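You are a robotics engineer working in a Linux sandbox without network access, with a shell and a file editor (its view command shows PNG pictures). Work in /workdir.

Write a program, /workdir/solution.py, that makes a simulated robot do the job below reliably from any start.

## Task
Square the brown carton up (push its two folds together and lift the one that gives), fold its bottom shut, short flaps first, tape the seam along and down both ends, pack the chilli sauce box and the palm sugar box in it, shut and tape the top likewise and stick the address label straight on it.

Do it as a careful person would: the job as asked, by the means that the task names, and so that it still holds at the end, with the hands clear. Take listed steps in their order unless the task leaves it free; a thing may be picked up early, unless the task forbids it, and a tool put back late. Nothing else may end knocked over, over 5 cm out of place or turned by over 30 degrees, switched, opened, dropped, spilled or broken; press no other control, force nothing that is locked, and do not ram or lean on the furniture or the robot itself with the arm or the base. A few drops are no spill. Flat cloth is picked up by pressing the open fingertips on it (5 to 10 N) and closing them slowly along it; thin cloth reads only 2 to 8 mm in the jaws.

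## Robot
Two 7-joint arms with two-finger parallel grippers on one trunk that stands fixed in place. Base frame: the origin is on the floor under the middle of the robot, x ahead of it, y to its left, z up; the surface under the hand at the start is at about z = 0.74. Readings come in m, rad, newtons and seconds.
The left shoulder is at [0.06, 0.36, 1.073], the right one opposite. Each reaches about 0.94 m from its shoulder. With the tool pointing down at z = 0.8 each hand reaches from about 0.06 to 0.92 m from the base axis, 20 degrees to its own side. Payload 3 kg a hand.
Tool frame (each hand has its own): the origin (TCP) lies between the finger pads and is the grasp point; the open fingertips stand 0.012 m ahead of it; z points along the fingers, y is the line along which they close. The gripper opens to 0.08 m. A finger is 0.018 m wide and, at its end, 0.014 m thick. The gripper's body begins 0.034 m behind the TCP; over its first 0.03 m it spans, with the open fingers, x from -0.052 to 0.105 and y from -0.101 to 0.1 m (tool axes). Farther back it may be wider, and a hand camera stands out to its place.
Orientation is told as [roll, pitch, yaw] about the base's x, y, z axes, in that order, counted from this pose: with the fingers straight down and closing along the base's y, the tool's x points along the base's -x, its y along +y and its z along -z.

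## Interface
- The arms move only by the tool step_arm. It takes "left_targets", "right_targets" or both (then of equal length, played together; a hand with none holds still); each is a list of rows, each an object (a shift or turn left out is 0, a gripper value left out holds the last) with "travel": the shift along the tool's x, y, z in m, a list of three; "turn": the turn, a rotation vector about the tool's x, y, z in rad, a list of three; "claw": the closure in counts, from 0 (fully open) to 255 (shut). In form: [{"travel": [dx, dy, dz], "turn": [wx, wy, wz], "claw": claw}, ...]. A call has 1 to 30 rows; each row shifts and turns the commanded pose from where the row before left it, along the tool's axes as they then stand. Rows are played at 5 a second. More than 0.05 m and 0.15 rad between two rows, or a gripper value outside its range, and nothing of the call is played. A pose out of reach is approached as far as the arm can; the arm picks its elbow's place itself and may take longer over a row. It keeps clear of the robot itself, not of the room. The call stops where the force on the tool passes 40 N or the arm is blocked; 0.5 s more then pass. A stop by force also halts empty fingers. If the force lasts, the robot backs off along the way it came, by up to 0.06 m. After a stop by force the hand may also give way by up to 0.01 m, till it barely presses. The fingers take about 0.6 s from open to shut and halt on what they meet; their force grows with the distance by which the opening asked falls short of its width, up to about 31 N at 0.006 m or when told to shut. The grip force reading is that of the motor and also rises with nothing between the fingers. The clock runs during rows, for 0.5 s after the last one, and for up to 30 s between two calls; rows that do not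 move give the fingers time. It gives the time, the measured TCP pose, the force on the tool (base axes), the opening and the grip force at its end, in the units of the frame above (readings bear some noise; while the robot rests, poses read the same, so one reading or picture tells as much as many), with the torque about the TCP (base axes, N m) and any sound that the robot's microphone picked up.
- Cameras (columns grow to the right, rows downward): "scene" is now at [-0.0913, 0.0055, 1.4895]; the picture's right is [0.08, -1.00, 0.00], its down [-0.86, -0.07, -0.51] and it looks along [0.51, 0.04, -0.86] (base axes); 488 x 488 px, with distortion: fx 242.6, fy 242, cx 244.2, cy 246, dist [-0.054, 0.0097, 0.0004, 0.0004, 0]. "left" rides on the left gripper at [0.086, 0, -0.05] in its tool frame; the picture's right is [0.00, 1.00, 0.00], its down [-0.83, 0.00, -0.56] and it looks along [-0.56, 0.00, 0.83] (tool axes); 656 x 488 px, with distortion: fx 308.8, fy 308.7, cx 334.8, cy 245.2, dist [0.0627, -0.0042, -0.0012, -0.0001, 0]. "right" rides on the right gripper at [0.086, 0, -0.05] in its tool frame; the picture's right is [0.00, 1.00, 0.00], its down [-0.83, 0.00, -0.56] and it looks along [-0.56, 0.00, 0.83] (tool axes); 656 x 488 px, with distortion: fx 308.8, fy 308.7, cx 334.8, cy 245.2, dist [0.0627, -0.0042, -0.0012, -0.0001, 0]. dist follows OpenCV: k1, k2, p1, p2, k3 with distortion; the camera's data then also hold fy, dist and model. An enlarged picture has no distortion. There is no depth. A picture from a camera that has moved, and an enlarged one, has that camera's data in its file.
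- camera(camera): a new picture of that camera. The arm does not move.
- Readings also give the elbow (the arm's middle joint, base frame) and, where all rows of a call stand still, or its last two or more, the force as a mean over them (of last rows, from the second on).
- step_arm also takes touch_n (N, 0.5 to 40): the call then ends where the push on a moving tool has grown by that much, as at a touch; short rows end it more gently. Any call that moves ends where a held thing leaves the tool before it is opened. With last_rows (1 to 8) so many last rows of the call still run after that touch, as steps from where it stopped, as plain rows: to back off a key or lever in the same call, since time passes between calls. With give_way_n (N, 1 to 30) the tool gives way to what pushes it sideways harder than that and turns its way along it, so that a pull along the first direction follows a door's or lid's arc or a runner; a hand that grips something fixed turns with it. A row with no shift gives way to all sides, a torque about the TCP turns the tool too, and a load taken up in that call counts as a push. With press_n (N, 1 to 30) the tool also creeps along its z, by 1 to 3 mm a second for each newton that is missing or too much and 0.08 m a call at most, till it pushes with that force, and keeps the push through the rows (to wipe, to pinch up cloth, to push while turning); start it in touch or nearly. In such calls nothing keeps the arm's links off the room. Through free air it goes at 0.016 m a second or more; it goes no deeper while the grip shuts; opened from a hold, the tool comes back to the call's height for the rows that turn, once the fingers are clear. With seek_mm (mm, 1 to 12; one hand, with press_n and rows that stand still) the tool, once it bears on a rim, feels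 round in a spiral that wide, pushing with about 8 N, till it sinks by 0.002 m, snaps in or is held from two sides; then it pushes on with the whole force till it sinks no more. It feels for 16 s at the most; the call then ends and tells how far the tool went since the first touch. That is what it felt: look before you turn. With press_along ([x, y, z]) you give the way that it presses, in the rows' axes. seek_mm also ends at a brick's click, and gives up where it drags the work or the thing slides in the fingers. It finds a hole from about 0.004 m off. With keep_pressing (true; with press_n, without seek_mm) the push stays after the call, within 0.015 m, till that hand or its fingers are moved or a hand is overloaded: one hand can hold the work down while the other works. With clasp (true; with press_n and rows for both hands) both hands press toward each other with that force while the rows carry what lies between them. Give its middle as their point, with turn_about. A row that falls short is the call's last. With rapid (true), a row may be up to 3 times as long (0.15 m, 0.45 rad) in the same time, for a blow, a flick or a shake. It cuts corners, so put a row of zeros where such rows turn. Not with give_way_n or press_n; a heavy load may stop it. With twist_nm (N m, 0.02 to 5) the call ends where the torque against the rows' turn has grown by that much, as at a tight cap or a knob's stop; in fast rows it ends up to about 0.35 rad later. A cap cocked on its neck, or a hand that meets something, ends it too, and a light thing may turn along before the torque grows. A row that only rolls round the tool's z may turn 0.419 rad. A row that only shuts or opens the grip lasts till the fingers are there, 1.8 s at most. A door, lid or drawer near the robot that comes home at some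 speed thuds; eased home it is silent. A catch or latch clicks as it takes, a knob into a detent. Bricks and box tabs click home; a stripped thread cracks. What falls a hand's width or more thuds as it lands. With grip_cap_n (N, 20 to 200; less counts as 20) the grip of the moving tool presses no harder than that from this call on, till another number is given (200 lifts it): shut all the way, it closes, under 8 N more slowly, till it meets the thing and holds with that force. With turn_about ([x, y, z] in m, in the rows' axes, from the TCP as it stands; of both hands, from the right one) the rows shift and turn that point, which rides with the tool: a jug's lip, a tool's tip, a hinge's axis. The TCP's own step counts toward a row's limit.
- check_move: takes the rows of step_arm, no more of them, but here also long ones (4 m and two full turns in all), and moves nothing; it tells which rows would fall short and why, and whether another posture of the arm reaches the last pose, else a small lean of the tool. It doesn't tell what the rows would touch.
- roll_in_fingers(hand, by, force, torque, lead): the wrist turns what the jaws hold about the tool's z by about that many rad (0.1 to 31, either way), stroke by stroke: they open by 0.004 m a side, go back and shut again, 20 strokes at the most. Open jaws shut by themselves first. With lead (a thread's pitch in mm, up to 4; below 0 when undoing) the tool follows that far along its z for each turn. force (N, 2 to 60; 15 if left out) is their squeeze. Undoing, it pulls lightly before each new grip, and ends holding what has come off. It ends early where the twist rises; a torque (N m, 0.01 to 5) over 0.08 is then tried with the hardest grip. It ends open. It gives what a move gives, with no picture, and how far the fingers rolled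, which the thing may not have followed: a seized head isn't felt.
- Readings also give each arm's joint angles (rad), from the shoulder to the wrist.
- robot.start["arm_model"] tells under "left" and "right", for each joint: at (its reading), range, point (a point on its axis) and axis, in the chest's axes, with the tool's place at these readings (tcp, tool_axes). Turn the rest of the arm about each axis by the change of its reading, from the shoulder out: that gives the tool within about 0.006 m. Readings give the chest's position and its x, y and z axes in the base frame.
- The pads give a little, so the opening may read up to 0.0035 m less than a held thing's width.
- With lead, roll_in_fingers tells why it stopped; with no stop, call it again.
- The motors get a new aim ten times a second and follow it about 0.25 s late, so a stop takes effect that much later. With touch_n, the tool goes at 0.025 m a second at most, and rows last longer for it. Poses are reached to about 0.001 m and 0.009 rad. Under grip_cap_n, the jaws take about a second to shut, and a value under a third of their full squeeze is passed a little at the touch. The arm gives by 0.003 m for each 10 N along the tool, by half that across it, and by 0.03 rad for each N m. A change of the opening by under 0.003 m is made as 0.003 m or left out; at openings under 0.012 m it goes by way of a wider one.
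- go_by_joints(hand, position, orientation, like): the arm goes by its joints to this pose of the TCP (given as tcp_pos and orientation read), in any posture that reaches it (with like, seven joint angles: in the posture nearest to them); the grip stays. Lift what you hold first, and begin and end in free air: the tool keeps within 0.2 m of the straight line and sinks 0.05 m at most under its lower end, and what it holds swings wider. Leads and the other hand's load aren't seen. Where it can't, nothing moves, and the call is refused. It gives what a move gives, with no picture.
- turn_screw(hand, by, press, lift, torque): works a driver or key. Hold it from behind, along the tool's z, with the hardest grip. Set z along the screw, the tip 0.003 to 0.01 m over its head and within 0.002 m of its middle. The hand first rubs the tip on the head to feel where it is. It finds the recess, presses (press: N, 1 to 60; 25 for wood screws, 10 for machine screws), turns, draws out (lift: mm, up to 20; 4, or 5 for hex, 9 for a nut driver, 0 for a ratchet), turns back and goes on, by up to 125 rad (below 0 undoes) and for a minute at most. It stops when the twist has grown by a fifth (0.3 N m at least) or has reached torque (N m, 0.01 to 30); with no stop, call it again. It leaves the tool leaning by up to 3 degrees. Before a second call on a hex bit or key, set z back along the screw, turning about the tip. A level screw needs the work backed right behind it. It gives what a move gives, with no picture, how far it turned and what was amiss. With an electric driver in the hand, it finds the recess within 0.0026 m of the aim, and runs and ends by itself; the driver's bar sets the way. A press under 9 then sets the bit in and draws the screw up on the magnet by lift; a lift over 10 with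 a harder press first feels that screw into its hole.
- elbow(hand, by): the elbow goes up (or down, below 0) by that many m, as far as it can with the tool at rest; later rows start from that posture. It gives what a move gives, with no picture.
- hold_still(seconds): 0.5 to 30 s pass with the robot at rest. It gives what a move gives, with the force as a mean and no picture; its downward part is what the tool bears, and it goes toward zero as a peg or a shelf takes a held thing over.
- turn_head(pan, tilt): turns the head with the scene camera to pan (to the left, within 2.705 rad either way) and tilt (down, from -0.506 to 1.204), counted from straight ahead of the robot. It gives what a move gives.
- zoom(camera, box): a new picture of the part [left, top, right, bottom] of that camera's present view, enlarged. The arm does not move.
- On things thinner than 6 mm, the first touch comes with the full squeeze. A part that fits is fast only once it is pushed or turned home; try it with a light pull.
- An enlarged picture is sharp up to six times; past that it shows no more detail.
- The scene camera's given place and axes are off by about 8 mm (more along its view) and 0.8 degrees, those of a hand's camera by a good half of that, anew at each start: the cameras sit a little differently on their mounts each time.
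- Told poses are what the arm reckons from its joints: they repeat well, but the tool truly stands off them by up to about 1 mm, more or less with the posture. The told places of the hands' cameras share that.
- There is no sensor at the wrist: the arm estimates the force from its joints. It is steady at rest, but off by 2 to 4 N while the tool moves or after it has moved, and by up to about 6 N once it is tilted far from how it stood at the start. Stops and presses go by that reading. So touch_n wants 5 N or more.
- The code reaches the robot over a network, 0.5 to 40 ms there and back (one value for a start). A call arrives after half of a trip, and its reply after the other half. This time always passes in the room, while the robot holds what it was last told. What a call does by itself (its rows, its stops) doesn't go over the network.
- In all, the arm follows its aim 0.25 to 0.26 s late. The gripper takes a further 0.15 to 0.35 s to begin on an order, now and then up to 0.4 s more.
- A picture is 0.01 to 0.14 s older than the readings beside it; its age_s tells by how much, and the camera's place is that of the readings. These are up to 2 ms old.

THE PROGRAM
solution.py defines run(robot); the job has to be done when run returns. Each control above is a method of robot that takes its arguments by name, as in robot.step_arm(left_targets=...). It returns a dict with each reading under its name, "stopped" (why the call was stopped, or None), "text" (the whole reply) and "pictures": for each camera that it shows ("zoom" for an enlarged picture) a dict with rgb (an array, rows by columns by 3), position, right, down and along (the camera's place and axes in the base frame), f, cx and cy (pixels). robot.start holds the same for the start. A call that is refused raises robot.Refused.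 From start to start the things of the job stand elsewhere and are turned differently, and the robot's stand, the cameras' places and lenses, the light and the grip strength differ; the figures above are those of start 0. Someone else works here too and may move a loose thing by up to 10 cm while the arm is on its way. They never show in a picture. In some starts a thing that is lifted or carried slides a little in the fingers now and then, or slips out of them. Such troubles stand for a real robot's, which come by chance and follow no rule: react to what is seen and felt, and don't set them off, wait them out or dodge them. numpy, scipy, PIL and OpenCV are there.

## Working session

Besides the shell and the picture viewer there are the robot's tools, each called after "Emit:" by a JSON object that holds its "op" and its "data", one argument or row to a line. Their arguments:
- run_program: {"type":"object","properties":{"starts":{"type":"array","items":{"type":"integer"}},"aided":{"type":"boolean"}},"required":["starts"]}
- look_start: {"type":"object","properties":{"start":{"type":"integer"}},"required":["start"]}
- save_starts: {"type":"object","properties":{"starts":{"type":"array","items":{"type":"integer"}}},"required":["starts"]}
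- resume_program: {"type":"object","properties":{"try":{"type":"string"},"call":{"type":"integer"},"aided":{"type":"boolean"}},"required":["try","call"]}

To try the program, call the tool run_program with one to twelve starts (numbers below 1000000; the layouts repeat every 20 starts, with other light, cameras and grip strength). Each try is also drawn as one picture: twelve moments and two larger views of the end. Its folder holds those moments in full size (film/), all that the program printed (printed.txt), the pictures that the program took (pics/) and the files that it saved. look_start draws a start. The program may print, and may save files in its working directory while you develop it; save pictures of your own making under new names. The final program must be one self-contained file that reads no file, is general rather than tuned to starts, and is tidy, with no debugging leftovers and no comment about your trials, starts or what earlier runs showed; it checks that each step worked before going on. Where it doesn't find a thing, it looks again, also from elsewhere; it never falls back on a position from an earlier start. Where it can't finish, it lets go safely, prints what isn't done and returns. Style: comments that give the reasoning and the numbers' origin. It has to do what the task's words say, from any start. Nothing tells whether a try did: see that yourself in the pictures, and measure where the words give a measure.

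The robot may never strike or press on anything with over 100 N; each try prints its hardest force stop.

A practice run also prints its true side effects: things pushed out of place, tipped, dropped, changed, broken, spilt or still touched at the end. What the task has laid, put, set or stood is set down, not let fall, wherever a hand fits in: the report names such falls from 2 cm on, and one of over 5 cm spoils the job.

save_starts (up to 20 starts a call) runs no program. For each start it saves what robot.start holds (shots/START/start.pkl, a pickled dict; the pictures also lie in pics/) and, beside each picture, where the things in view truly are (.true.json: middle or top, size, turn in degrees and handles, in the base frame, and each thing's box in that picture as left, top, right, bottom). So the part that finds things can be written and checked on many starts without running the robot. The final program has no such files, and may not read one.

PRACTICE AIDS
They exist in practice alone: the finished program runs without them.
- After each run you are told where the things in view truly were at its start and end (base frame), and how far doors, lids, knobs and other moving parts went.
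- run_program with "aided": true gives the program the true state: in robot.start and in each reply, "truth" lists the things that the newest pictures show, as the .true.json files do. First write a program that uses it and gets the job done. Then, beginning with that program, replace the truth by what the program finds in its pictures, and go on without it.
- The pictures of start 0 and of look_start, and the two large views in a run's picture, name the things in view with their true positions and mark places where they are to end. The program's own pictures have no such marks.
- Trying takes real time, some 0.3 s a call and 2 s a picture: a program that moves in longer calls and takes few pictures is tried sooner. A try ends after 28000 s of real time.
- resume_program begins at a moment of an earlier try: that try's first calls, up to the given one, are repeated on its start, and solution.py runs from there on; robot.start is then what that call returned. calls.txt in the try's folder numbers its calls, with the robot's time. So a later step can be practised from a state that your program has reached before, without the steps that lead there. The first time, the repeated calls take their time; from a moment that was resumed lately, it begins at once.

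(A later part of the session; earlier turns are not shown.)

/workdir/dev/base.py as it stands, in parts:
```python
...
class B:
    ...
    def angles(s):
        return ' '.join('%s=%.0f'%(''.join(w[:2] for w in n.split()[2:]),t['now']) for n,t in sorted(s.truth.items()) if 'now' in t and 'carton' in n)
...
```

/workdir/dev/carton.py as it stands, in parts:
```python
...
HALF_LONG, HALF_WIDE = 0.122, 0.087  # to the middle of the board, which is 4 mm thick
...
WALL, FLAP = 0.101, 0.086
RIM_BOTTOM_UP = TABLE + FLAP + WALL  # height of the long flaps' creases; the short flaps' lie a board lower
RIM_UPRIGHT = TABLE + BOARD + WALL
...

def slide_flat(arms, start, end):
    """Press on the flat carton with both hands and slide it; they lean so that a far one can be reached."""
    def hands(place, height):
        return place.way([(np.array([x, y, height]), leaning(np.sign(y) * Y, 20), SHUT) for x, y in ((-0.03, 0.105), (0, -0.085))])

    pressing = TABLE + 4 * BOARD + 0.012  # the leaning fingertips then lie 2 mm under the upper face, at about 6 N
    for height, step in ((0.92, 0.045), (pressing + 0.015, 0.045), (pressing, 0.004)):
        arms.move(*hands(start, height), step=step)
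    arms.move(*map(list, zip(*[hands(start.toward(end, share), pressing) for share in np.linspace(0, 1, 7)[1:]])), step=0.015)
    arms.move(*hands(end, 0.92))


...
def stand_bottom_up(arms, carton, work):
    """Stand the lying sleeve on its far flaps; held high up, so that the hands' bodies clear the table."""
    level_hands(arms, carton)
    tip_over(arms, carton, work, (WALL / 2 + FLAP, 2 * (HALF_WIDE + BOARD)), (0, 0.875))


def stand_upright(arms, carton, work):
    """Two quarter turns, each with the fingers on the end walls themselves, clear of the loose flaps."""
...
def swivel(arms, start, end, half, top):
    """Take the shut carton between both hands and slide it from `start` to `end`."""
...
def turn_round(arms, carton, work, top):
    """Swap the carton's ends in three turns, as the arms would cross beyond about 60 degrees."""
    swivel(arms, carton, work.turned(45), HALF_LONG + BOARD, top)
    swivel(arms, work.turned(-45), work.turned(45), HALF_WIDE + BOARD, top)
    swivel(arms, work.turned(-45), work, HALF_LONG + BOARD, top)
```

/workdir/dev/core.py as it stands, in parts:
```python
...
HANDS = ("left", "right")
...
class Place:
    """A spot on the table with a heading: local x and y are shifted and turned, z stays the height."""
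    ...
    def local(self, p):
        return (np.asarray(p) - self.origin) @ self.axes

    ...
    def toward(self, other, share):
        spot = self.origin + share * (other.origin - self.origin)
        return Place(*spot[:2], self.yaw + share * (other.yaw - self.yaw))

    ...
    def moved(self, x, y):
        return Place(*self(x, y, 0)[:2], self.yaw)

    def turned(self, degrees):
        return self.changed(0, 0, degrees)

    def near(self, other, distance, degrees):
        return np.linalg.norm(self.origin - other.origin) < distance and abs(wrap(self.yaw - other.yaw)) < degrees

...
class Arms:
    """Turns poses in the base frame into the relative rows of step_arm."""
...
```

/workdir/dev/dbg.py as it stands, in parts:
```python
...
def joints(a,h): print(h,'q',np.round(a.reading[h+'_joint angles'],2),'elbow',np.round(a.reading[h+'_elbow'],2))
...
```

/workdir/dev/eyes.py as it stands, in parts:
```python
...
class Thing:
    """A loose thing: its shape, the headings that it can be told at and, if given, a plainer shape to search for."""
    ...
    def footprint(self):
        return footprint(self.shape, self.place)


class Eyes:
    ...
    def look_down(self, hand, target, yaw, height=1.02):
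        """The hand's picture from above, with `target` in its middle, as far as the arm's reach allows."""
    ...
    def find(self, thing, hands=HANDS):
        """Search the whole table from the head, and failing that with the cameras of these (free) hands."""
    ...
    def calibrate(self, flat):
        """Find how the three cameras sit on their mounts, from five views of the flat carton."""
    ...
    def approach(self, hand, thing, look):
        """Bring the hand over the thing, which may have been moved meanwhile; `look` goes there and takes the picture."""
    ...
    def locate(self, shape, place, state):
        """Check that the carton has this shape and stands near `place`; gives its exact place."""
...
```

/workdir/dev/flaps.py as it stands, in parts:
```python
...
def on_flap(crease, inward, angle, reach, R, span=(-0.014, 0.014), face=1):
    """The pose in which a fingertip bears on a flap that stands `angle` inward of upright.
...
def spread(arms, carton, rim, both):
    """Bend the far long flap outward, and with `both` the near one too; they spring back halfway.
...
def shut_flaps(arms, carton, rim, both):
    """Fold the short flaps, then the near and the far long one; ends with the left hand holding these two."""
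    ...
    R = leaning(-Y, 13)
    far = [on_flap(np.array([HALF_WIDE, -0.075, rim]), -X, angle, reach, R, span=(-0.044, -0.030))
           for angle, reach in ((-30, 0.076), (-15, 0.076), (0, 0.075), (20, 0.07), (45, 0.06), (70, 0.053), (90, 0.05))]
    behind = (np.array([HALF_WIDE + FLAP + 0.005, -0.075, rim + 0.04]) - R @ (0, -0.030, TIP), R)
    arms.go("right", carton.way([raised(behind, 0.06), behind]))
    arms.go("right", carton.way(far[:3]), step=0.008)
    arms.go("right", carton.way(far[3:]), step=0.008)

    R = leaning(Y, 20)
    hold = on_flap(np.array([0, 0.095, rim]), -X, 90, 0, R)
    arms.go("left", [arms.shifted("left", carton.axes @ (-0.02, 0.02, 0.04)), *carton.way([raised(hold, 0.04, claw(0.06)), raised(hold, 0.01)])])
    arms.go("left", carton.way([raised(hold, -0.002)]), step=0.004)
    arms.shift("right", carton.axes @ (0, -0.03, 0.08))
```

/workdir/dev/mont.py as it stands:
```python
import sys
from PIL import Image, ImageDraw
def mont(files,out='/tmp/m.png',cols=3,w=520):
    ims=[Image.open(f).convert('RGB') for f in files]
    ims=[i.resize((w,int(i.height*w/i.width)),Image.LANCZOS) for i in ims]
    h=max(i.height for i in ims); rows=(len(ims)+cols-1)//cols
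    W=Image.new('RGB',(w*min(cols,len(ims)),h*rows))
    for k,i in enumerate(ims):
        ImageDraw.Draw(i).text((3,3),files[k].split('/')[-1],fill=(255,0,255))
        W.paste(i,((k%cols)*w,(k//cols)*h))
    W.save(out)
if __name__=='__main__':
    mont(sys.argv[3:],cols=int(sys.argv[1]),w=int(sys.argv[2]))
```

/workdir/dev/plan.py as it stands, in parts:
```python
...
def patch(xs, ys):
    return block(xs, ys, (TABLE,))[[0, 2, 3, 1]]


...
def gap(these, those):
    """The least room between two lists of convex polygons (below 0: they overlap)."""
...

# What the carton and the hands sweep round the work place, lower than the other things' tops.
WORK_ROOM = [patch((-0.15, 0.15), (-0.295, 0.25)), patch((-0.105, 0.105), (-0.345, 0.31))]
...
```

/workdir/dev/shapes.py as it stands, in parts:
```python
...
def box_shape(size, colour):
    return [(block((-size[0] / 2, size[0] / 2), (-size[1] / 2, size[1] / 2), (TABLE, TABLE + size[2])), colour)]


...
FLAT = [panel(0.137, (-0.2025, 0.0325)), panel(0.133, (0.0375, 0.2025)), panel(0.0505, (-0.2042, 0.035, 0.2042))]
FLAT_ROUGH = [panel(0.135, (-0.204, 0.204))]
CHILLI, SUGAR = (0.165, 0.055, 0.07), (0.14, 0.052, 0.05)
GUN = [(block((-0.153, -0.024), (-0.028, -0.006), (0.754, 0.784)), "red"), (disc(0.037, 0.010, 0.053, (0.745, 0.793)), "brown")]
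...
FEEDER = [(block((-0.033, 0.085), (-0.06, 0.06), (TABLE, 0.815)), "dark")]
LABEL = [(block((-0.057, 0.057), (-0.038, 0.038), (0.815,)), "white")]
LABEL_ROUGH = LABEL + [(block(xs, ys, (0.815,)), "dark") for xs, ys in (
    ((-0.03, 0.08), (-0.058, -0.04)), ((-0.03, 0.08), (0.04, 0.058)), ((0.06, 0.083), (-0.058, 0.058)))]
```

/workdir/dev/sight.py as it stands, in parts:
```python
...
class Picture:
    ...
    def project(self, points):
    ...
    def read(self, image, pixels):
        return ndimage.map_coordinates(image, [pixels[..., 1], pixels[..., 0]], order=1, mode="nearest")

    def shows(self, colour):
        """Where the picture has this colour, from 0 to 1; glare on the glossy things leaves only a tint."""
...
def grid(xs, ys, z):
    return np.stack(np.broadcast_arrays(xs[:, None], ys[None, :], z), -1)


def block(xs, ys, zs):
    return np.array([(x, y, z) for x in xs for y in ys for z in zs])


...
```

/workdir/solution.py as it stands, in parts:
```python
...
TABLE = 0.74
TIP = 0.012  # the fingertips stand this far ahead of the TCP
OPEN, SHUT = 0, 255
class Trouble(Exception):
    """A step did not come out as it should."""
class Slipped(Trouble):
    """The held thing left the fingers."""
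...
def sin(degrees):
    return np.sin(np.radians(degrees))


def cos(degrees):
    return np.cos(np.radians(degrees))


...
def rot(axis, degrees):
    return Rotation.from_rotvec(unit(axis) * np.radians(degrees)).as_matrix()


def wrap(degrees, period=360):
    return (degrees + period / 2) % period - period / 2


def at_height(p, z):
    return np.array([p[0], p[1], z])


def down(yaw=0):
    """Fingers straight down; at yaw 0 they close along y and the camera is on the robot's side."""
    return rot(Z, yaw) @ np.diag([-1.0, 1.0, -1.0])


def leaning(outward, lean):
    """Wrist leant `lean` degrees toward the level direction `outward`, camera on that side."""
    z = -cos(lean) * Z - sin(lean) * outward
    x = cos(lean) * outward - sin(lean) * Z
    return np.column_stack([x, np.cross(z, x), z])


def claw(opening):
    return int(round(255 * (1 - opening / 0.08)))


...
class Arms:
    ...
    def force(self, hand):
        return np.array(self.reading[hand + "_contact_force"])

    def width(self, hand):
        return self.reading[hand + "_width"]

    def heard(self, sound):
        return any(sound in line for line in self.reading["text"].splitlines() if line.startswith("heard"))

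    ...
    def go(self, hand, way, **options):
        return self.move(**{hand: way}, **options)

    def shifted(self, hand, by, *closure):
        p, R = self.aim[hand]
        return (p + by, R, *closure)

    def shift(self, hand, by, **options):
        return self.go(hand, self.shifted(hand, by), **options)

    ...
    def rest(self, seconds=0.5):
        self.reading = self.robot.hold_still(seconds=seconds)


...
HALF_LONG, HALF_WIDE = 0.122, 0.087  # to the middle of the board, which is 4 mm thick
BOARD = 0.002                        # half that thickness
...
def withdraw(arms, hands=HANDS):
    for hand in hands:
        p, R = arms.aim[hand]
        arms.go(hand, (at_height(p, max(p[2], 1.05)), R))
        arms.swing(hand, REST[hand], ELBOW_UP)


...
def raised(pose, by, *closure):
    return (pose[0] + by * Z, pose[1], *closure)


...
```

```bash
cd /workdir/dev
cat > gun.py <<'E'
# ---------------------------------------------------------------- tape gun
# The gun's own axes: u from the handle to the roller, v across (it tapes toward -v), w up as it lies.
GUN_MID = 0.769
HANDLE_WIDTH = 0.022
ROLLER = np.array([0.1415, -0.0495, 0.0])
GUN_TOE = np.array([0.1535, -0.0495, -0.029])
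HELD_GUN = [(GUN[0][0], None), GUN[1]]


class Grip:
    """How the right hand holds the handle: the TCP's u, and the fingers' slant from -w toward u.

    At 43 degrees the hand clears the table while the gun lies, and the handle's end clears the hand.
    """

    def __init__(self, along=-0.095, slant=43, pose=None):
        self.along, self.slant, self.pose = along, slant, pose
        self.tcp, self.axes = np.array([along, -0.017, 0.005]), rot(Y, -slant) @ down()

    def hand(self, point, where, axes):
        """The hand's pose that has the gun's `point` at `where`, with the gun's axes as given."""
        return where + axes @ (self.tcp - point), axes @ self.axes

    def points(self, local):
        return self.pose[0] + (local - GUN_MID * Z - self.tcp) @ self.axes @ self.pose[1].T

    def changed(self, along, _, slant):
        return Grip(self.along + along, self.slant + slant, self.pose)


def see_grip(arms, eyes):
    """The gun may have slid in the fingers; the hand's camera sees that by the roll's edge and width."""
    picture = eyes.look("right")
    grip, share = max((fit([picture], HELD_GUN, Grip(slant=slant, pose=arms.pose("right")), (0.015, 0.01, 0.005, 0.003))
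                       for slant in range(24, 70, 7)), key=lambda result: result[1])
    if arms.width("right") < HANDLE_WIDTH / 2 or share < 0.25:
        raise Slipped("the gun is no longer held upright")
    return grip


def raising_way(gun, heading, grip):
    """From the gun lying at `gun` to upright, its toe on the table for as long as it would droop."""
    toe = gun(*GUN_TOE[:2], TABLE + 0.0005)
    pivot = np.array([min(toe[0], 0.64), toe[1], toe[2]])
    way = []
    for pitch, swing, slide, lift in (
            (0, 0, 0, 0), (10, 0, 0.2, 0), (20, 0, 0.45, 0), (30, 0, 0.7, 0), (40, 0, 1, 0), (48, 0.1, 1, 0), (55, 0.2, 1, 0),
            (61, 0.3, 1, 0), (66, 0.4, 1, 0), (70, 0.5, 1, 0.001), (76, 0.65, 1, 0.008), (83, 0.8, 1, 0.02), (90, 1, 1, 0.04)):
        axes = rot(Z, gun.yaw + swing * (heading + 180 - gun.yaw)) @ rot(Y, pitch)
        way.append(grip.hand(GUN_TOE, toe + slide * (pivot - toe) + lift * Z, axes))
    return way


def take_gun(arms, eyes, gun, heading):
    for _ in range(3):
        place = eyes.approach("right", gun, lambda place: eyes.look_down("right", place.origin, place.yaw, 0.96))
        (p, R), *way = raising_way(place, heading, Grip())
        arms.go("right", [(p + 0.15 * Z, R, claw(0.06)), (p + 0.035 * Z, R)])
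        if not arms.go("right", (p, R), step=0.005, touch_n=12) and abs(arms.grip("right", SHUT) - HANDLE_WIDTH) < 0.003:
            return arms.go("right", way, step=0.03)
        arms.grip("right", OPEN)
        arms.withdraw("right")
        eyes.find(gun, ["right"])
    raise Trouble("the gun's handle does not come between the fingers")


def put_gun(arms, home, heading, grip):
    arms.go("right", raising_way(home, heading, grip)[::-1], step=0.03)
    arms.grip("right", claw(0.06))
    arms.go("right", [arms.shifted("right", 0.1 * Z), (at_height(arms.aim["right"][0], 1.05), down(home.yaw))])


def lay_strip(arms, carton, rim, grip, until):
    """Roll the tape up the right end wall, over the edge and along the seam to y = `until`."""
    def roll(*points, step):
        """Each point: the roller's axis along the seam and over the top, and the handle's lean ahead of upright."""
        arms.go("right", carton.way([
            grip.hand(ROLLER, np.array([0, y, rim + 2 * BOARD + z]),
                      np.column_stack([(0, -sin(lean), -cos(lean)), (0, -cos(lean), sin(lean)), -X]))
            for y, z, lean in points]), step=step)

    # The roller (radius 12 mm) comes up to the wall in small steps, till the tape is heard to take: the carton is too
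    # light for a harder push.  At -62 degrees the roller is what touches first.
    wall = -(HALF_LONG + BOARD + 0.012)
    roll((wall - 0.03, -0.04, -30), (wall - 0.015, -0.04, -62), step=0.03)
    for y in np.arange(wall - 0.006, wall + 0.012, 0.0015):
        roll((y, -0.04, -62), step=0.0015)
        if arms.heard("rip"):
            break
    roll((y + 0.0005, -0.035, -62), (y + 0.0005, 0, -62), step=0.004)
    roll((y, 0.014, -55), (y + 0.008, 0.02, -25), (-0.120, 0.018, 5), step=0.015)
    for z in (0.009, 0.007, 0.005):
        roll((-0.120, 0.018, 5), (-0.120, z, 5), step=0.003)
        roll((-0.06, z, 5), step=0.01)
        if arms.heard("rip"):
            break
        roll((-0.06, 0.018, 5), step=0.01)
    else:
        until = -0.06
    if until > -0.06:  # the tape now holds the flaps, so the left hand can make way
        arms.go("left", [arms.shifted("left", carton.axes @ (0, 0.02, 0.05)), (carton(0, 0.42, rim + 0.125), carton.axes @ leaning(Y, 20))])
        roll((until, z, 5), step=0.012)
    roll((until, 0.03, 0), (min(until - 0.13, -0.2), 0.04, -10), step=0.025)


def tape_lies(arms, eyes, carton, rim, until):
    """Whether the tape, a deeper orange than the board, runs from 40 mm down the right end along the seam to `until`."""
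    arms.go("right", carton.way([(np.array([0, -0.21, rim + 0.12]), leaning(-Y, 11), OPEN)]))
    picture = eyes.look("right")
    arms.withdraw("right")
    line = [(-HALF_LONG - BOARD, rim - z) for z in (0.04, 0.028, 0.016)] + [(y, rim + BOARD) for y in np.arange(-0.11, until, 0.01)]
    across = np.array([[(x, y, z) for x in (-0.045, -0.011, 0.011, 0.045)] for y, z in line])
    depth = picture.read(picture.chroma.sum(2), picture.project(carton.points(across)))
    return np.all(np.abs(depth @ (-0.5, 0.5, 0.5, -0.5)) > 0.12)
E
python3 - <<'E'
s=open('/workdir/dev/flaps.py').read()
a=s.index("    R = leaning(Y, 20)\n    hold =")
s=s[:a]+'''    arms.shift("left", carton.axes @ (-0.02, 0.02, 0.04))
    hold_seam(arms, carton, rim, 0.002)
    arms.shift("right", carton.axes @ (0, -0.03, 0.08))


def hold_seam(arms, carton, rim, depth):
    """Press on both long flaps near the left end, a finger on each; each mm of `depth` makes about 3 N."""
    pose = on_flap(np.array([0, 0.095, rim]), -X, 90, 0, leaning(Y, 20))
    arms.go("left", carton.way([raised(pose, 0.04, claw(0.06)), raised(pose, 0.008)]))
    free = arms.force("left")[2]
    arms.go("left", carton.way([raised(pose, -depth)]), step=0.003)
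    if not 2 < arms.force("left")[2] - free < 25:
        raise Trouble("the flaps do not lie level under the left hand")
'''
open('/workdir/dev/flaps.py','w').write(s)
E
cat > boxes.py <<'E'
# ---------------------------------------------------------------- boxes
class Box(Thing):
    def __init__(self, name, size, colour):
        super().__init__(name, box_shape(size, colour), range(-90, 90, 5))
        self.size, self.colour = size, colour


def grip_box(arms, eyes, box, depth):
    """Take the box across its width with the left hand, the TCP `depth` under its top."""
    def over(place, height):
        # Of the two headings, the one that leaves the wrist room to turn toward the carton.
        return place(0, 0, TABLE + box.size[2] + height), down(wrap(place.yaw + 30, 180) - 30)

    def look(place):
        arms.go("left", [raised(over(place, 0), 0.18, OPEN), over(place, 0.08)])
        return eyes.look("left")

    for _ in range(3):
        place = eyes.approach("left", box, look)
        arms.go("left", over(place, 0.025))
        if (not arms.go("left", over(place, -depth), step=0.005, touch_n=12)
                and abs(arms.grip("left", SHUT) - box.size[1]) < 0.004):
            return
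        arms.grip("left", OPEN)
        arms.withdraw("left")
        eyes.find(box, ["left"])
    raise Trouble(f"the {box.name} does not come between the fingers")


def check_held(arms, box):
    if arms.width("left") < box.size[1] / 2:
        raise Slipped(f"the {box.name} slipped")


def park_box(arms, eyes, box, spot):
    grip_box(arms, eyes, box, 0.012)
    p, R = arms.aim["left"]
    q, S = spot(0, 0, p[2]), down(wrap(spot.yaw + 30, 180) - 30)
    arms.go("left", [(p + 0.09 * Z, R), (q + 0.09 * Z, S), (q + 0.015 * Z, S)], step=0.03)  # just over the feeder's top
    check_held(arms, box)
    arms.go("left", (q - 0.002 * Z, S), step=0.002, touch_n=6)
    arms.grip("left", claw(box.size[1] + 0.016))
    arms.withdraw("left")


def pack_box(arms, eyes, box, carton, side, roll, height):
    """Set the box along the far (`side` 1) or the near wall (-1), with the TCP going down to `height`.

    The hand's body is wider than the carton, so the box is held by its very top, and the hand is
    rolled by `roll` degrees to lift that side of its body over the spread flap.
    """
    grip_box(arms, eyes, box, 0.004)
    p, R = arms.aim["left"]
    level, rolled = carton.axes @ down(-90), carton.axes @ rot(Y, -side * roll) @ down(-90)
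    q = carton(side * 0.028, -0.02, height)
    arms.go("left", [(at_height(p, 1.02), R), (carton(0, -0.02, 1.02), level), (carton(0.01 * side, -0.02, 0.92), level),
                     (at_height(q, 0.88), rolled), (q + 0.025 * Z, rolled)], step=0.03)
    check_held(arms, box)
    arms.go("left", (q, rolled), step=0.003, touch_n=6)
    arms.grip("left", claw(box.size[1] + 0.008))
    arms.shift("left", carton.axes @ (-0.005 * side, 0, 0.03), step=0.006)
    arms.go("left", [(carton(0, -0.02, 0.92), level), (carton(0, -0.02, 1.02), level)])


def packed(eyes, box, carton):
    """Whether the box's colour fills a good part of the size of its top inside the carton, seen from the left hand."""
    picture = eyes.look("left")
    inside = carton.points(grid(np.arange(-0.08, 0.08, CELL), np.arange(-0.115, 0.115, CELL), TABLE + 0.006 + box.size[2]))
    return picture.read(picture.shows(box.colour), picture.project(inside)).sum() * CELL ** 2 > 0.3 * box.size[0] * box.size[1]
E
cat > label.py <<'E'
# ---------------------------------------------------------------- label
# The label lies on the feeder at z = 0.815 and stands 24 mm out over its front.
LABEL_POSTURE = (0.9, 0.5, -1.2, 2.2, 0.9, 0.4, -2.2)


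def label_hand(place, x, z, pitch, *closure):
    """The left hand with its fingertips at (x, z) of `place`, pointing `pitch` ahead of straight down."""
    R = place.axes @ rot(Y, -pitch) @ down(90)
    return (place(x, 0, z) - TIP * R[:, 2], R, *closure)


def take_label(arms, eyes, label):
    """Pinch the free end, and peel the rest off by drawing it up and over."""
    place = eyes.approach("left", label, lambda place: eyes.look_down("left", place.origin, place.yaw, 0.98))
    arms.swing("left", label_hand(place, -0.12, 0.93, 45), LABEL_POSTURE)
    arms.go("left", label_hand(place, -0.075, 0.83, 45, claw(0.036)), step=0.02)
    arms.go("left", [label_hand(place, x, z, 45) for x, z in ((-0.06, 0.815), (-0.039, 0.815), (-0.037, 0.824))], step=0.005)
    arms.grip("left", SHUT)
    arms.rest()
    arms.go("left", [label_hand(place, *point) for point in
                     ((-0.033, 0.835, 35), (-0.01, 0.865, 20), (0.03, 0.905, 10), (0.03, 0.975, 10))], step=0.01)


def lay_label(arms, spot, top):
    """Set the hanging end on the carton and draw the hand back and down, so that the label rolls out over `spot`."""
    arms.go("left", [label_hand(spot, -0.05, 1.0, 20), label_hand(spot, 0.002, top + 0.09, 35)], step=0.02)
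    arms.go("left", [label_hand(spot, x, top + z, 35) for x, z in
                     ((0.002, 0.076), (-0.012, 0.06), (-0.024, 0.04), (-0.0305, 0.018))], step=0.004)
    arms.grip("left", claw(0.014))
    arms.go("left", [label_hand(spot, -0.05, top + 0.025, 35), label_hand(spot, -0.08, top + 0.04, 35)], step=0.005)


def press_label(arms, spot, top):
    """Dab it down from end to end with two spread fingertips, 2.5 mm deep for about 8 N."""
    R = spot.axes @ down()
    for x in (0.045, 0.022, 0, -0.022, -0.045):
        pose = (spot(x, 0, top + TIP), R)
        arms.go("left", [raised(pose, 0.02, claw(0.03)), raised(pose, 0.005)], step=0.02)
        arms.go("left", [raised(pose, -0.0025)] * 3 + [raised(pose, 0.005)], step=0.003)
E
sed -n '/^def job/,$p' /workdir/runs/074_start21/solution.py;  sed -n '/^def job/,$p' /workdir/runs/075_start21/solution.py; cut -c1-200 /workdir/runs/075_start21/printed.txt | head -30
```

```text
def job(a):
    L=Place(0.673,0.227,-8); z=0.815; p=45
    a.swing('left',label_hand(L,-0.12,0.93,p),(0.9,0.5,-1.2,2.2,0.9,0.4,-2.2)); joints(a,'left')
    a.go('left',[label_hand(L,-0.075,z+0.015,p,claw(0.036)),label_hand(L,-0.06,z,p)],step=0.02); lk(a,'before')
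    a.go('left',label_hand(L,-0.039,z,p),step=0.005); lk(a,'in')
    a.go('left',label_hand(L,-0.039,z+0.003,p,claw(0.02)),step=0.005)
    a.grip('left',SHUT); lk(a,'shut')
    a.go('left',label_hand(L,-0.033,z+0.02,35),step=0.005); lk(a,'up 20')
    a.go('left',label_hand(L,-0.01,z+0.05,20),step=0.005); lk(a,'up 50')
    a.go('left',label_hand(L,0.03,z+0.09,10),step=0.005); lk(a,'up 90')
    a.go('left',label_hand(L,0.03,z+0.16,10),step=0.005); lk(a,'up 160')
    snap(a,L(0,0,0.9),50)


def job(a):
    a.go('left',[label_hand(P,-0.05,1.0,20),label_hand(P,0.002,top+0.09,35)]); lk(a,'over'); joints(a,'left')
    a.go('left',label_hand(P,0.002,top+0.076,35),step=0.004); lk(a,'touch')
    a.go('left',label_hand(P,-0.012,top+0.06,35),step=0.004); lk(a,'60')
    a.go('left',label_hand(P,-0.024,top+0.04,35),step=0.004); lk(a,'40')
    a.go('left',label_hand(P,-0.0305,top+0.0164,35),step=0.004); lk(a,'16')
    a.go('left',label_hand(P,-0.0305,top+0.0134,35),step=0.004); lk(a,'13')
    a.grip('left',claw(0.014)); lk(a,'opened')
    a.go('left',label_hand(P,-0.05,top+0.025,35),step=0.004); lk(a,'back')
    a.go('left',label_hand(P,-0.08,top+0.04,35),step=0.004); lk(a,'back2')


SPY 1 step_arm None ['stops so far: 1, the hardest at 40 N'] [('job', 625), ('go', 173), ('move', 140)]
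over l:[ 0.581 -0.066  0.945] F[ 1.1 -1.8 -1.1] w0.0005
    [ 1.91e-02 -1.00e-04  8.98e-01] -167.0 64 [0.847, 0.948]
left q [ 1.28  0.49 -0.68  1.95  1.29  0.66 -0.06] elbow [0.17 0.18 1.32]
touch l:[ 0.581 -0.066  0.931] F[ 0.4 -1.8 -0.2] w0.0005
    [ 2.83e-02 -2.00e-04  8.89e-01] -167.0 52 [0.845, 0.934]
60 l:[ 0.577 -0.053  0.915] F[ 3.1 -1.5 -1. ] w0.0005
    [ 2.10e-02 -6.00e-04  8.81e-01] -167.0 40 [0.845, 0.918]
40 l:[ 0.575 -0.04   0.895] F[ 1.3 -2.5  0.6] w0.0005
    [ 1.28e-02 -7.00e-04  8.71e-01] -167.0 26 [0.845, 0.898]
16 l:[ 0.573 -0.035  0.874] F[ 0.  -1.4  3.4] w0.0005
    [ 0.0096 -0.001   0.861 ] -167.0 0 [0.845, 0.876]
13 l:[ 0.573 -0.034  0.873] F[-2.  -0.5  9.7] w0.0005
    [ 8.7e-03 -8.0e-04  8.6e-01] -167.0 0 [0.845, 0.876]
opened l:[ 0.573 -0.034  0.873] F[ 1.5 -0.5 -1.3] w0.0144
    [ 6.70e-03 -4.00e-04  8.58e-01] -167.0 0 [0.845, 0.872]
back l:[ 0.569 -0.015  0.88 ] F[ 0.5 -2.  -1.1] w0.0144
    [ 1.60e-03 -2.00e-04  8.45e-01] -167.0 0 [0.845, 0.845]
back2 l:[0.562 0.014 0.895] F[-0.1 -2.8 -0.8] w0.0144
    [ 1.60e-03 -2.00e-04  8.45e-01] -167.0 0 [0.845, 0.845]
```

```bash
cd /workdir/dev
python3 - <<'E'
s=open('plan.py').read()
a=s.index("# What the carton and the hands sweep")
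s=s[:a]+'''# What the carton, the hands and the left wrist sweep round the work place, lower than the other things' tops.
WORK_ROOM = [patch((-0.15, 0.15), (-0.295, 0.25)), patch((-0.105, 0.105), (-0.345, 0.31))]
WRIST_ROOM = [patch((-0.06, 0.1), (0.31, 0.46))]
# What the left hand and its camera sweep before the label, in the label's place.
LABEL_ROOM = [patch((-0.2, 0), (-0.115, 0.05))]


def placed(place, polygons):
    return [place.points(polygon) for polygon in polygons]


def choose_work_place(front, fixed):
    """Near the table's front edge, and as near as `fixed` things allow to where both arms have most range in their joints."""
    def cost(place):
        room = gap(placed(place, WORK_ROOM + WRIST_ROOM), fixed)
        return abs(place.origin[0] - 0.5) + abs(place.origin[1] + 0.08) + 0.004 * abs(place.yaw - 15) + 20 * max(0.015 - room, 0)

    # The standing carton's near corner lies 0.12 before its middle.
    return min((Place(front + x, y, yaw) for x in (0.135, 0.15) for y in np.arange(-0.34, 0.02, 0.01) for yaw in (5, 10, 15, 20)), key=cost)


def choose_parking(box, taken, others, front, left):
    """The nearest spot at the table's left end that is clear of `taken` and leaves room for the fingers beside the `others`."""
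    def cost(place):
        foot, fingers = footprint(box.shape, place), [place.points(patch((-0.02, 0.02), (-0.06, 0.06)))]
        room = min(gap(foot, taken + others), gap(fingers, others) + 0.01, foot[0][:, 0].min() - front, left - foot[0][:, 1].max())
        return np.linalg.norm(place.origin - box.place.origin) + 0.001 * abs(place.yaw + 45) + 20 * max(0.025 - room, 0)

    return min((Place(front + x, left - y, yaw) for x in np.arange(0.04, 0.35, 0.015) for y in np.arange(0.04, 0.25, 0.015)
                for yaw in (-90, -60, -30, 0, 15)), key=cost)
'''
open('plan.py','w').write(s)
s=open('carton.py').read()
s=s.replace('''

def slide_flat(''','''

def carton_shape(top, half_deep=HALF_WIDE + BOARD):
    return [(block((-half_deep, half_deep), (-HALF_LONG - BOARD, HALF_LONG + BOARD), (TABLE, top)), "brown")]


def open_shape(rim, angles=(0, 0)):
    """The walls up to the rim, and the flaps, of which the near and the far one lean out by these angles."""
    tips = [(side * (HALF_WIDE + BOARD + FLAP * sin(angle)), y, rim + FLAP * cos(angle))
            for side, angle in zip((-1, 1), angles) for y in (-HALF_LONG, HALF_LONG)]
    return carton_shape(rim) + [(np.vstack([block((-HALF_WIDE, HALF_WIDE), (-HALF_LONG, HALF_LONG), (rim, rim + FLAP)), tips]), None)]


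LYING = carton_shape(TABLE + 2 * (HALF_WIDE + BOARD), WALL / 2 + FLAP)


def slide_flat(''',1)
open('carton.py','w').write(s)
E
cat > job.py <<'E'
# ---------------------------------------------------------------- the job
class Job:
    def __init__(self, robot):
        self.robot, self.arms = robot, Arms(robot)
        self.flat = Thing("flat carton", FLAT, range(-90, 90, 4), FLAT_ROUGH)
        self.gun = Thing("tape gun", GUN, range(-180, 180, 6))
        self.label = Thing("address label", LABEL, range(-60, 61, 5), LABEL_ROUGH)
        self.chilli, self.sugar = Box("chilli sauce box", CHILLI, "red"), Box("palm sugar box", SUGAR, "yellow")
        self.eyes = self.work = self.carton = None

    def steps(self):
        return [("make room for the carton", self.make_room),
                ("square the carton up", self.square_up),
                ("fold its bottom shut", lambda: self.shut(RIM_BOTTOM_UP)),
                ("tape its bottom", lambda: self.tape(RIM_BOTTOM_UP)),
                ("turn it upright", self.turn_upright),
                ("pack the chilli sauce box", lambda: self.pack(self.chilli, 1, 18, 0.8205)),
                ("pack the palm sugar box", lambda: self.pack(self.sugar, -1, 9, 0.808)),
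                ("fold its top shut", lambda: self.shut(RIM_UPRIGHT)),
                ("tape its top", lambda: self.tape(RIM_UPRIGHT)),
                ("stick the label on", self.stick_label)]

    def see_carton(self, shape, state, near=None):
        self.arms.withdraw()
        self.carton = self.eyes.locate(shape, near or self.carton, state)

    def make_room(self):
        """Park the boxes and slide the carton to the work place, one at a time, looking afresh after each."""
        self.arms.withdraw()
        self.eyes = eyes = Eyes(self.robot, self.arms)
        eyes.calibrate(self.flat)
        for _ in range(8):
            for thing in (self.flat, self.gun, self.label, self.chilli, self.sugar):
                eyes.find(thing)
            fixed = footprint(FEEDER, self.label.place) + self.gun.footprint()
            best = choose_work_place(eyes.front, fixed)
            if not (self.work and self.work.near(best, 0.025, 6)):
                self.work = best
            goal = self.work.moved(0, -0.085)  # the flat carton's middle, with its lower long wall on the work place
            way = [footprint(FLAT_ROUGH, self.flat.place.toward(goal, share))[0] for share in np.linspace(0, 1, 5)]
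            for box, other, room in ((self.sugar, self.chilli, WORK_ROOM), (self.chilli, self.sugar, WORK_ROOM + WRIST_ROOM)):
                taken = placed(self.work, room) + way
                if gap(box.footprint(), taken) < 0.005:
                    spot = choose_parking(box, taken, fixed + other.footprint(), eyes.front, eyes.left)
                    if not box.place.near(spot, 0.02, 180):
                        try:
                            park_box(self.arms, eyes, box, spot)
                        except Slipped:
                            self.arms.withdraw("left")
                        break
            else:
                if self.flat.place.near(goal, 0.008, 2):
                    return
                slide_flat(self.arms, self.flat.place, goal)
                self.arms.withdraw()
        raise Trouble("the work place does not come clear")

    def square_up(self):
        self.carton = self.flat.place.moved(0, 0.085)
        square_up(self.arms, self.carton)
        self.see_carton(LYING, "square")
        stand_bottom_up(self.arms, self.carton, self.work)
        self.see_carton(open_shape(RIM_BOTTOM_UP), "standing on its flaps", self.work)
        spread(self.arms, self.carton, RIM_BOTTOM_UP, both=False)
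        self.see_carton(open_shape(RIM_BOTTOM_UP, (0, 45)), "standing with its far flap spread")

    def shut(self, rim):
        shut_flaps(self.arms, self.carton, rim, both=rim == RIM_UPRIGHT)
        self.arms.withdraw("right")
        self.carton = self.eyes.locate(carton_shape(rim + BOARD), self.carton, "shut")

    def tape(self, rim):
        """One strip up the right end and along the seam; then the carton is turned round for the other end."""
        shape = carton_shape(rim + BOARD)
        self.strip(rim, 0.112)
        self.see_carton(shape, "held shut by the tape")
        turn_round(self.arms, self.carton, self.work, rim + BOARD)
        self.see_carton(shape, "turned round", self.work)
        hold_seam(self.arms, self.carton, rim, 0.004)
        self.strip(rim, -0.06)
        self.see_carton(shape, "held shut by the tape")

    def strip(self, rim, until):
        arms, eyes = self.arms, self.eyes
        if not self.gun.place:
            eyes.find(self.gun, ["right"])
        take_gun(arms, eyes, self.gun, self.carton.yaw)
        lay_strip(arms, self.carton, rim, see_grip(arms, eyes), until)
        put_gun(arms, self.gun.place, self.carton.yaw, see_grip(arms, eyes))
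        if not tape_lies(arms, eyes, self.carton, rim, 0.05):
            print("TAPE NOT SEEN")

    def turn_upright(self):
        stand_upright(self.arms, self.carton, self.work)
        self.see_carton(open_shape(RIM_UPRIGHT), "upright", self.work)
        spread(self.arms, self.carton, RIM_UPRIGHT, both=True)
        self.see_carton(open_shape(RIM_UPRIGHT, (45, 45)), "upright with its flaps spread")

    def pack(self, box, *how):
        self.eyes.find(box)
        pack_box(self.arms, self.eyes, box, self.carton, *how)
        if not packed(self.eyes, box, self.carton):
            print("NOT PACKED")
        self.see_carton(open_shape(RIM_UPRIGHT, (45, 45)), "upright with its flaps spread")

    def stick_label(self):
        arms, eyes, top = self.arms, self.eyes, RIM_UPRIGHT + BOARD
        room = placed(eyes.find(self.label), LABEL_ROOM)
        clear = next(place for y in np.arange(0, 1, 0.01) for place in [self.carton.changed(0, -y, 0)]
                     if gap(footprint(carton_shape(top), place), room) > 0.01)
        if not clear.near(self.carton, 0.005, 1):
            swivel(arms, self.carton, clear, HALF_LONG + BOARD, top)
            self.see_carton(carton_shape(top), "clear of the feeder", clear)
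        spot = self.carton.moved(0.045, 0).turned(-90)  # on the far flap, which carries all of it
        take_label(arms, eyes, self.label)
        lay_label(arms, spot, top)
        press_label(arms, spot, top)
        eyes.look_down("left", spot.origin, spot.yaw, 1.05)
        arms.withdraw()
E
cat > wrap.py <<'E'
# ---- development wrapper
import sys, pickle, time, traceback
LOG=open('trace.txt','w'); TRUTH={}; SNAP=set()
def where():
    return [(f.name,f.lineno) for f in traceback.extract_stack() if f.name not in ('g','where','move','go','shift','grip','rest','swing','take','<lambda>','look','close_up','w') and f.filename==where.__code__.co_filename][2:]
class Spy:
    def __init__(s,r): s.r=r; s.start=r.start; s.Refused=r.Refused; s.n=0; s.last=''; s.T={}; s.t=0
    def __getattr__(s,k):
        f=getattr(s.r,k)
        def g(**kw):
            o=f(**kw); s.n+=1; W=where(); tag='/'.join(w[0] for w in W[-2:-1])+' %s:%d'%(W[-1] if W else ('',0)); s.t=o.get('t',s.t)
            if o.get('pictures') and o.get('truth'): s.T={t['name']:t for t in o['truth']}; TRUTH[s.n]=(tag,s.T)
            l=[x for x in o.get('text','').splitlines() if 'stops so far' in x]; h=[x for x in o.get('text','').splitlines() if x.startswith('heard')]
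            if 'left_tcp_pos' in o and not o.get('pictures'):
                print(s.n,'%.0f'%s.t,k[:4],tag,*['%s%s F%s w%.4f q%s'%(c[0],np.round(o[c+'_tcp_pos'],3),np.round(o[c+'_contact_force']),o[c+'_width'],np.round(o[c+'_joint angles'],1)) for c in HANDS if c+'_targets' in kw or kw.get('hand')==c],o.get('stopped') or '',*h,file=LOG,flush=True)
            else: print(s.n,k,tag,kw.get('camera'),file=LOG,flush=True)
            if (o.get('stopped') and not ('touch_n' in kw and 'touch' in o['stopped'])) or (l and l[0]!=s.last and ': 0' not in l[0]): print('SPY',s.n,tag,o.get('stopped'),l)
            if any('thud' in x for x in h): print('SPY',s.n,tag,h)
            if l: s.last=l[0]
            if W and W[-1][0] in SNAP and k=='step_arm': s.n+=1; s.r.zoom(camera='scene',box=[130,130,330,330])
            return o
        return g
def true_place(T,name):
    if name=='carton':
        t=T.get('brown carton'); P=lambda n:T.get('brown carton %s wall'%n,{}).get('centre')
        if not t: return
        yaw=wrap(t['yaw']+90-15,180)+15
        if P('back'): c=(np.array(P('back'))+t['centre'])/2
        elif P('left') and P('right'): c=(np.array(P('left'))+P('right'))/2
        else: return
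        if t.get('tilt',0) and abs(P('back')[2]-t['centre'][2])>0.1 if P('back') else False: pass
        return Place(*c[:2],yaw)
    t=T.get({'flat carton':'brown carton','tape gun':'red tape gun'}.get(name,name))
    if t:
        P=Place(*t['centre'][:2],t['yaw']+(90 if name in('flat carton','address label') else 0))
        return P.moved(0,-0.085) if name=='flat carton' else P
def err(spy,name,P):
    Q=true_place(spy.T,name)
    return '%s %s'%(name.split()[-1 if 'box' not in name else 0],P)+(' err %.1f %.1f %.1f'%(*Q.local(P.origin)[:2]*1000,wrap(P.yaw-Q.yaw,180)) if Q else '')
_fit=fit; SH=[0]
def fit(*a,**k):
    r=_fit(*a,**k); SH[0]=r[1]; return r
def hook(cls,name,say):
    f=getattr(cls,name) if cls else globals()[name]
    def w(*a,**k):
        r=f(*a,**k); say(r,*a,**k); return r
    setattr(cls,name,w) if cls else globals().__setitem__(name,w)
def run(robot):
    np.set_printoptions(suppress=True,linewidth=250); spy=Spy(robot); t0=time.time()
    def note(*a): print('#',*a,file=LOG,flush=True)
    hook(Eyes,'find',lambda r,e,t,*a:note('find',err(spy,t.name,r),'%.2f'%SH[0]))
    hook(Eyes,'approach',lambda r,e,h,t,l:note('approach',err(spy,t.name,r),'%.2f'%SH[0]))
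    hook(Eyes,'locate',lambda r,e,s,p,st:note('locate',st,err(spy,'carton',r),'%.2f'%SH[0]))
    hook(Eyes,'calibrate',lambda r,e,t:note('calibrate',err(spy,t.name,t.place),'edges %.3f %.3f'%(e.front,e.left)))
    hook(None,'see_grip',lambda r,*a:note('grip %.4f %.1f'%(r.along,r.slant)))
    hook(None,'choose_work_place',lambda r,*a:note('work',r))
    job=Job(spy); steps=job.steps()
    try:
        first=resume(job,spy) if 'resume' in globals() else 0
        for i,(name,step) in list(enumerate(steps))[first:LAST]:
            pickle.dump(dict(mounts=job.eyes and job.eyes.mounts,edges=job.eyes and (job.eyes.front,job.eyes.left),**{k:p and (*p.origin[:2],p.yaw) for k,p in dict(work=job.work,carton=job.carton,gun=job.gun.place,flat=job.flat.place).items()}),open('state%d.pkl'%i,'wb'))
            note('STEP',i,name,'call',spy.n); step()
        print('done t=%.0f calls %d real %.0f'%(spy.t,spy.n,time.time()-t0))
    except Trouble as e:
        print('TROUBLE call',spy.n,e,[(f.name,f.lineno) for f in traceback.extract_tb(e.__traceback__)][1:])
    finally: pickle.dump(TRUTH,open('truth.pkl','wb'))
LAST=99
E
cat > all.sh <<'E'
#!/bin/bash
cd /workdir/dev; ./mk.sh core.py sight.py shapes.py plan.py eyes.py carton.py flaps.py gun.py boxes.py label.py job.py "$@"
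E
chmod +x all.sh; ./all.sh wrap.py
```

```text
1310 /workdir/solution.py
```

Emit:
{"op": "run_program", "data": {
  "starts": [24],
  "aided": true
}}

```text
start 24: the program ran to its end; ended at 93 s after 96 calls; force stops 1, the hardest at 40 N; side effects: kit carton is still touched; kit carton back is still touched; kit carton left is still touched; picture: runs/077_start24/film.png
truly, at the start (base frame, m): brown carton middle [0.605, -0.145, 0.742], turned -90.0 degrees; chilli sauce box middle [0.504, 0.037, 0.775], turned -7.0 degrees; brown carton inside top [0.56, -0.145, 0.828], turned -90.0 degrees; palm sugar box middle [0.49, 0.192, 0.765], turned -154.0 degrees; address label middle [0.725, 0.105, 0.815], turned -90.0 degrees; brown carton back wall middle [0.605, -0.315, 0.752], turned to 178.0 degrees (shut 90.0, open 0.0); brown carton back top flap middle [0.699, -0.315, 0.752], turned to 0.0 degrees (shut 90.0, open 0.0); brown carton back bottom flap middle [0.511, -0.315, 0.752], turned to 0.0 degrees (shut 90.0, open 0.0); label feeder middle [0.751, 0.105, 0.777], turned -90.0 degrees; brown carton left wall middle [0.605, -0.11, 0.749], turned to 2.0 degrees (shut 90.0, open 0.0); brown carton front top flap middle [0.699, -0.145, 0.742], turned to 0.0 degrees (shut 90.0, open 0.0); brown carton front bottom flap middle [0.511, -0.145, 0.742], turned to 0.0 degrees (shut 90.0, open 0.0); brown carton left top flap middle [0.695, -0.11, 0.749], turned to 0.0 degrees (shut 90.0, open 0.0); brown carton left bottom flap middle [0.515, -0.11, 0.749], turned to 0.0 degrees (shut 90.0, open 0.0); red tape gun middle [0.624, -0.571, 0.769], turned 10.0 degrees; leaflet middle [0.964, -0.23, 0.873], turned -90.0 degrees
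truly, at the end (base frame, m): brown carton middle [0.558, -0.093, 0.784], turned -76.0 degrees; chilli sauce box middle [0.713, 0.258, 0.775], turned -30.0 degrees; brown carton inside top [0.521, -0.129, 0.867], turned -76.0 degrees; palm sugar box middle [0.518, 0.301, 0.765], turned -180.0 degrees; address label middle [0.725, 0.105, 0.815], turned -90.0 degrees; brown carton left wall middle [0.551, -0.065, 0.823], turned to 17.0 degrees (shut 90.0, open 0.0); brown carton right wall middle [0.608, -0.287, 0.747], turned to 17.0 degrees (shut 90.0, open 0.0); brown carton back wall middle [0.601, -0.259, 0.786], turned to 163.0 degrees (shut 90.0, open 0.0); brown carton left top flap middle [0.638, -0.043, 0.823], turned to -0.0 degrees (shut 90.0, open 0.0); brown carton left bottom flap middle [0.464, -0.088, 0.823], turned to -0.0 degrees (shut 90.0, open 0.0); brown carton right top flap middle [0.695, -0.264, 0.747], turned to 0.0 degrees (shut 90.0, open 0.0); brown carton right bottom flap middle [0.521, -0.309, 0.747], turned to 0.0 degrees (shut 90.0, open 0.0); brown carton back top flap middle [0.691, -0.235, 0.786], turned to -0.0 degrees (shut 90.0, open 0.0); brown carton back bottom flap middle [0.51, -0.282, 0.786], turned to -0.0 degrees (shut 90.0, open 0.0); brown carton front top flap middle [0.649, -0.07, 0.784], turned to 0.1 degrees (shut 90.0, open 0.0); brown carton front bottom flap middle [0.467, -0.116, 0.784], turned to 0.1 degrees (shut 90.0, open 0.0)
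truly, parts that move: brown carton back wall turns from 90 (shut) to 0 (open) degrees: 178 at the start, 163 to 178 on the way, 163 at the end; brown carton back top flap turns from 90 (shut) to 0 (open) degrees: 0 at the start, 0 to 0 on the way, -0 at the end; brown carton back bottom flap turns from 90 (shut) to 0 (open) degrees: 0 at the start, 0 to 0 on the way, -0 at the end; brown carton left wall turns from 90 (shut) to 0 (open) degrees: 2 at the start, 2 to 17 on the way, 17 at the end; brown carton front top flap turns from 90 (shut) to 0 (open) degrees: 0 at the start, 0 to 0.1 on the way, 0.1 at the end; brown carton front bottom flap turns from 90 (shut) to 0 (open) degrees: 0 at the start, 0 to 0.1 on the way, 0.1 at the end; brown carton left top flap turns from 90 (shut) to 0 (open) degrees: 0 at the start, 0 to 0 on the way, -0 at the end; brown carton left bottom flap turns from 90 (shut) to 0 (open) degrees: 0 at the start, 0 to 0 on the way, -0 at the end
SPY 39  park_box:1049 stopped in row 9 (left hand): the force on the tool changed by as much as was asked; the commanded pose now lies on the row's line, as far along as the tool got []
SPY 59  park_box:1049 stopped in row 9 (left hand): the force on the tool changed by as much as was asked; the commanded pose now lies on the row's line, as far along as the tool got []
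SPY 96  square_up:711 stopped in row 14 (right hand): the force on the tool passed its limit at 40 N (the readings are from after the stop); the commanded pose is now the measured one ['stops so far: 1, the hardest at 40 N']
TROUBLE call 96 stopped in row 14 (right hand): the force on the tool passed its limit at 40 N (the readings are from after the stop); the commanded pose is now the measured one [('square_up', 1180), ('square_up', 711), ('move', 162), ('take', 177)]
```

```bash
cd /workdir/runs/077_start24; grep '^#' trace.txt | cut -c1-110; tail -22 trace.txt | grep -v '^#' | grep step | cut -c1-260; rm -f /tmp/m.png; python3 ../../dev/mont.py 1 1500 film.png
```

```text
# STEP 0 make room for the carton call 0
# find carton (0.5934, -0.2206, 0.3 deg) err -11.6 9.4 0.3 0.94
# calibrate carton (0.6056, -0.2299, -0.0 deg) err 0.6 0.1 -0.0 edges 0.418 0.372
# find carton (0.6057, -0.2300, -0.0 deg) err 0.7 -0.0 -0.0 1.00
# find gun (0.6267, -0.5719, 9.3 deg) err 2.5 -1.4 -0.7 0.91
# find label (0.7268, 0.1049, 0.1 deg) err 1.8 -0.1 0.1 1.00
# find chilli (0.5054, 0.0369, -7.2 deg) err 1.4 0.1 -0.2 0.97
# find palm (0.4912, 0.1915, 25.8 deg) err -0.9 1.0 -0.2 0.79
# work (0.5530, -0.0800, 15.0 deg)
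# approach palm (0.4909, 0.1927, 25.5 deg) err -1.1 -0.3 -0.5 0.84
# find carton (0.6057, -0.2300, -0.0 deg) err 0.7 -0.0 -0.0 1.00
# find gun (0.6267, -0.5719, 9.3 deg) err 2.5 -1.4 -0.7 0.92
# find label (0.7268, 0.1049, 0.1 deg) err 1.8 -0.1 0.1 1.00
# find chilli (0.5054, 0.0369, -7.2 deg) err 1.4 0.1 -0.2 0.98
# find palm (0.5199, 0.3011, 0.5 deg) err -1.9 -0.1 0.5 0.97
# work (0.5530, -0.0800, 15.0 deg)
# approach chilli (0.5057, 0.0380, -7.5 deg) err 1.6 1.2 -0.5 0.85
# find carton (0.6058, -0.2300, -0.0 deg) err 0.8 0.0 -0.0 1.00
# find gun (0.6267, -0.5719, 9.3 deg) err 2.5 -1.4 -0.7 0.92
# find label (0.7268, 0.1049, 0.1 deg) err 1.8 -0.1 0.1 1.00
# find chilli (0.7149, 0.2585, -29.6 deg) err 1.4 1.4 0.4 0.92
# find palm (0.5196, 0.3007, 0.3 deg) err -1.6 0.3 0.3 0.98
# work (0.5530, -0.0800, 15.0 deg)
# find carton (0.5772, -0.1658, 14.8 deg) err 0.1 -0.7 -0.2 0.98
# find gun (0.6267, -0.5719, 9.3 deg) err 2.5 -1.4 -0.7 0.92
# find label (0.7268, 0.1049, 0.1 deg) err 1.8 -0.1 0.1 1.00
# find chilli (0.7149, 0.2585, -29.6 deg) err 1.4 1.3 0.4 0.91
# find palm (0.5196, 0.3007, 0.3 deg) err -1.6 0.3 0.3 0.98
# work (0.5530, -0.0800, 15.0 deg)
# STEP 1 square the carton up call 91
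92 86 step  square_up:706 l[0.521 0.048 0.919] F[ 0.  1. -0.] w0.0603 q[ 0.4  0.3  0.2  2.1 -0.2  0.8 -0.6] r[ 0.634 -0.381  0.92 ] F[ 0. -0.  1.] w0.0603 q[ 0.   0.3 -0.   2.1 -0.1  0.7 -1.8] 
93 87 step  square_up:706 l[0.52  0.048 0.775] F[1. 0. 2.] w0.0603 q[ 0.4  0.6  0.2  2.1 -0.3  0.5 -0.5] r[ 0.633 -0.381  0.775] F[ 0.  0. -0.] w0.0603 q[ 0.   0.6 -0.1  2.1 -0.1  0.4 -1.8] 
94 88 step  square_up:706 l[0.52  0.049 0.754] F[0. 1. 1.] w0.0603 q[ 0.4  0.6  0.2  2.1 -0.3  0.5 -0.5] r[ 0.633 -0.38   0.754] F[-1.  0.  0.] w0.0603 q[ 0.   0.6 -0.1  2.1 -0.1  0.4 -1.8] 
95 90 step  square_up:707 l[0.523 0.039 0.754] F[-5. 17.  4.] w0.0605 q[ 0.4  0.6  0.2  2.1 -0.3  0.5 -0.5] r[ 0.63  -0.373  0.754] F[  3. -15.  -3.] w0.0603 q[ 0.   0.6 -0.1  2.1 -0.1  0.4 -1.8] 
96 93 step  square_up:711 l[0.527 0.026 0.832] F[-0.  5.  0.] w0.0605 q[ 0.4  0.5  0.2  2.1 -0.2  0.6 -0.5] r[ 0.631 -0.378  0.753] F[-0. -2. -2.] w0.0603 q[ 0.   0.6 -0.1  2.1 -0.1  0.4 -1.8] stopped in row 14 (right hand): the force on the tool passed its li
```

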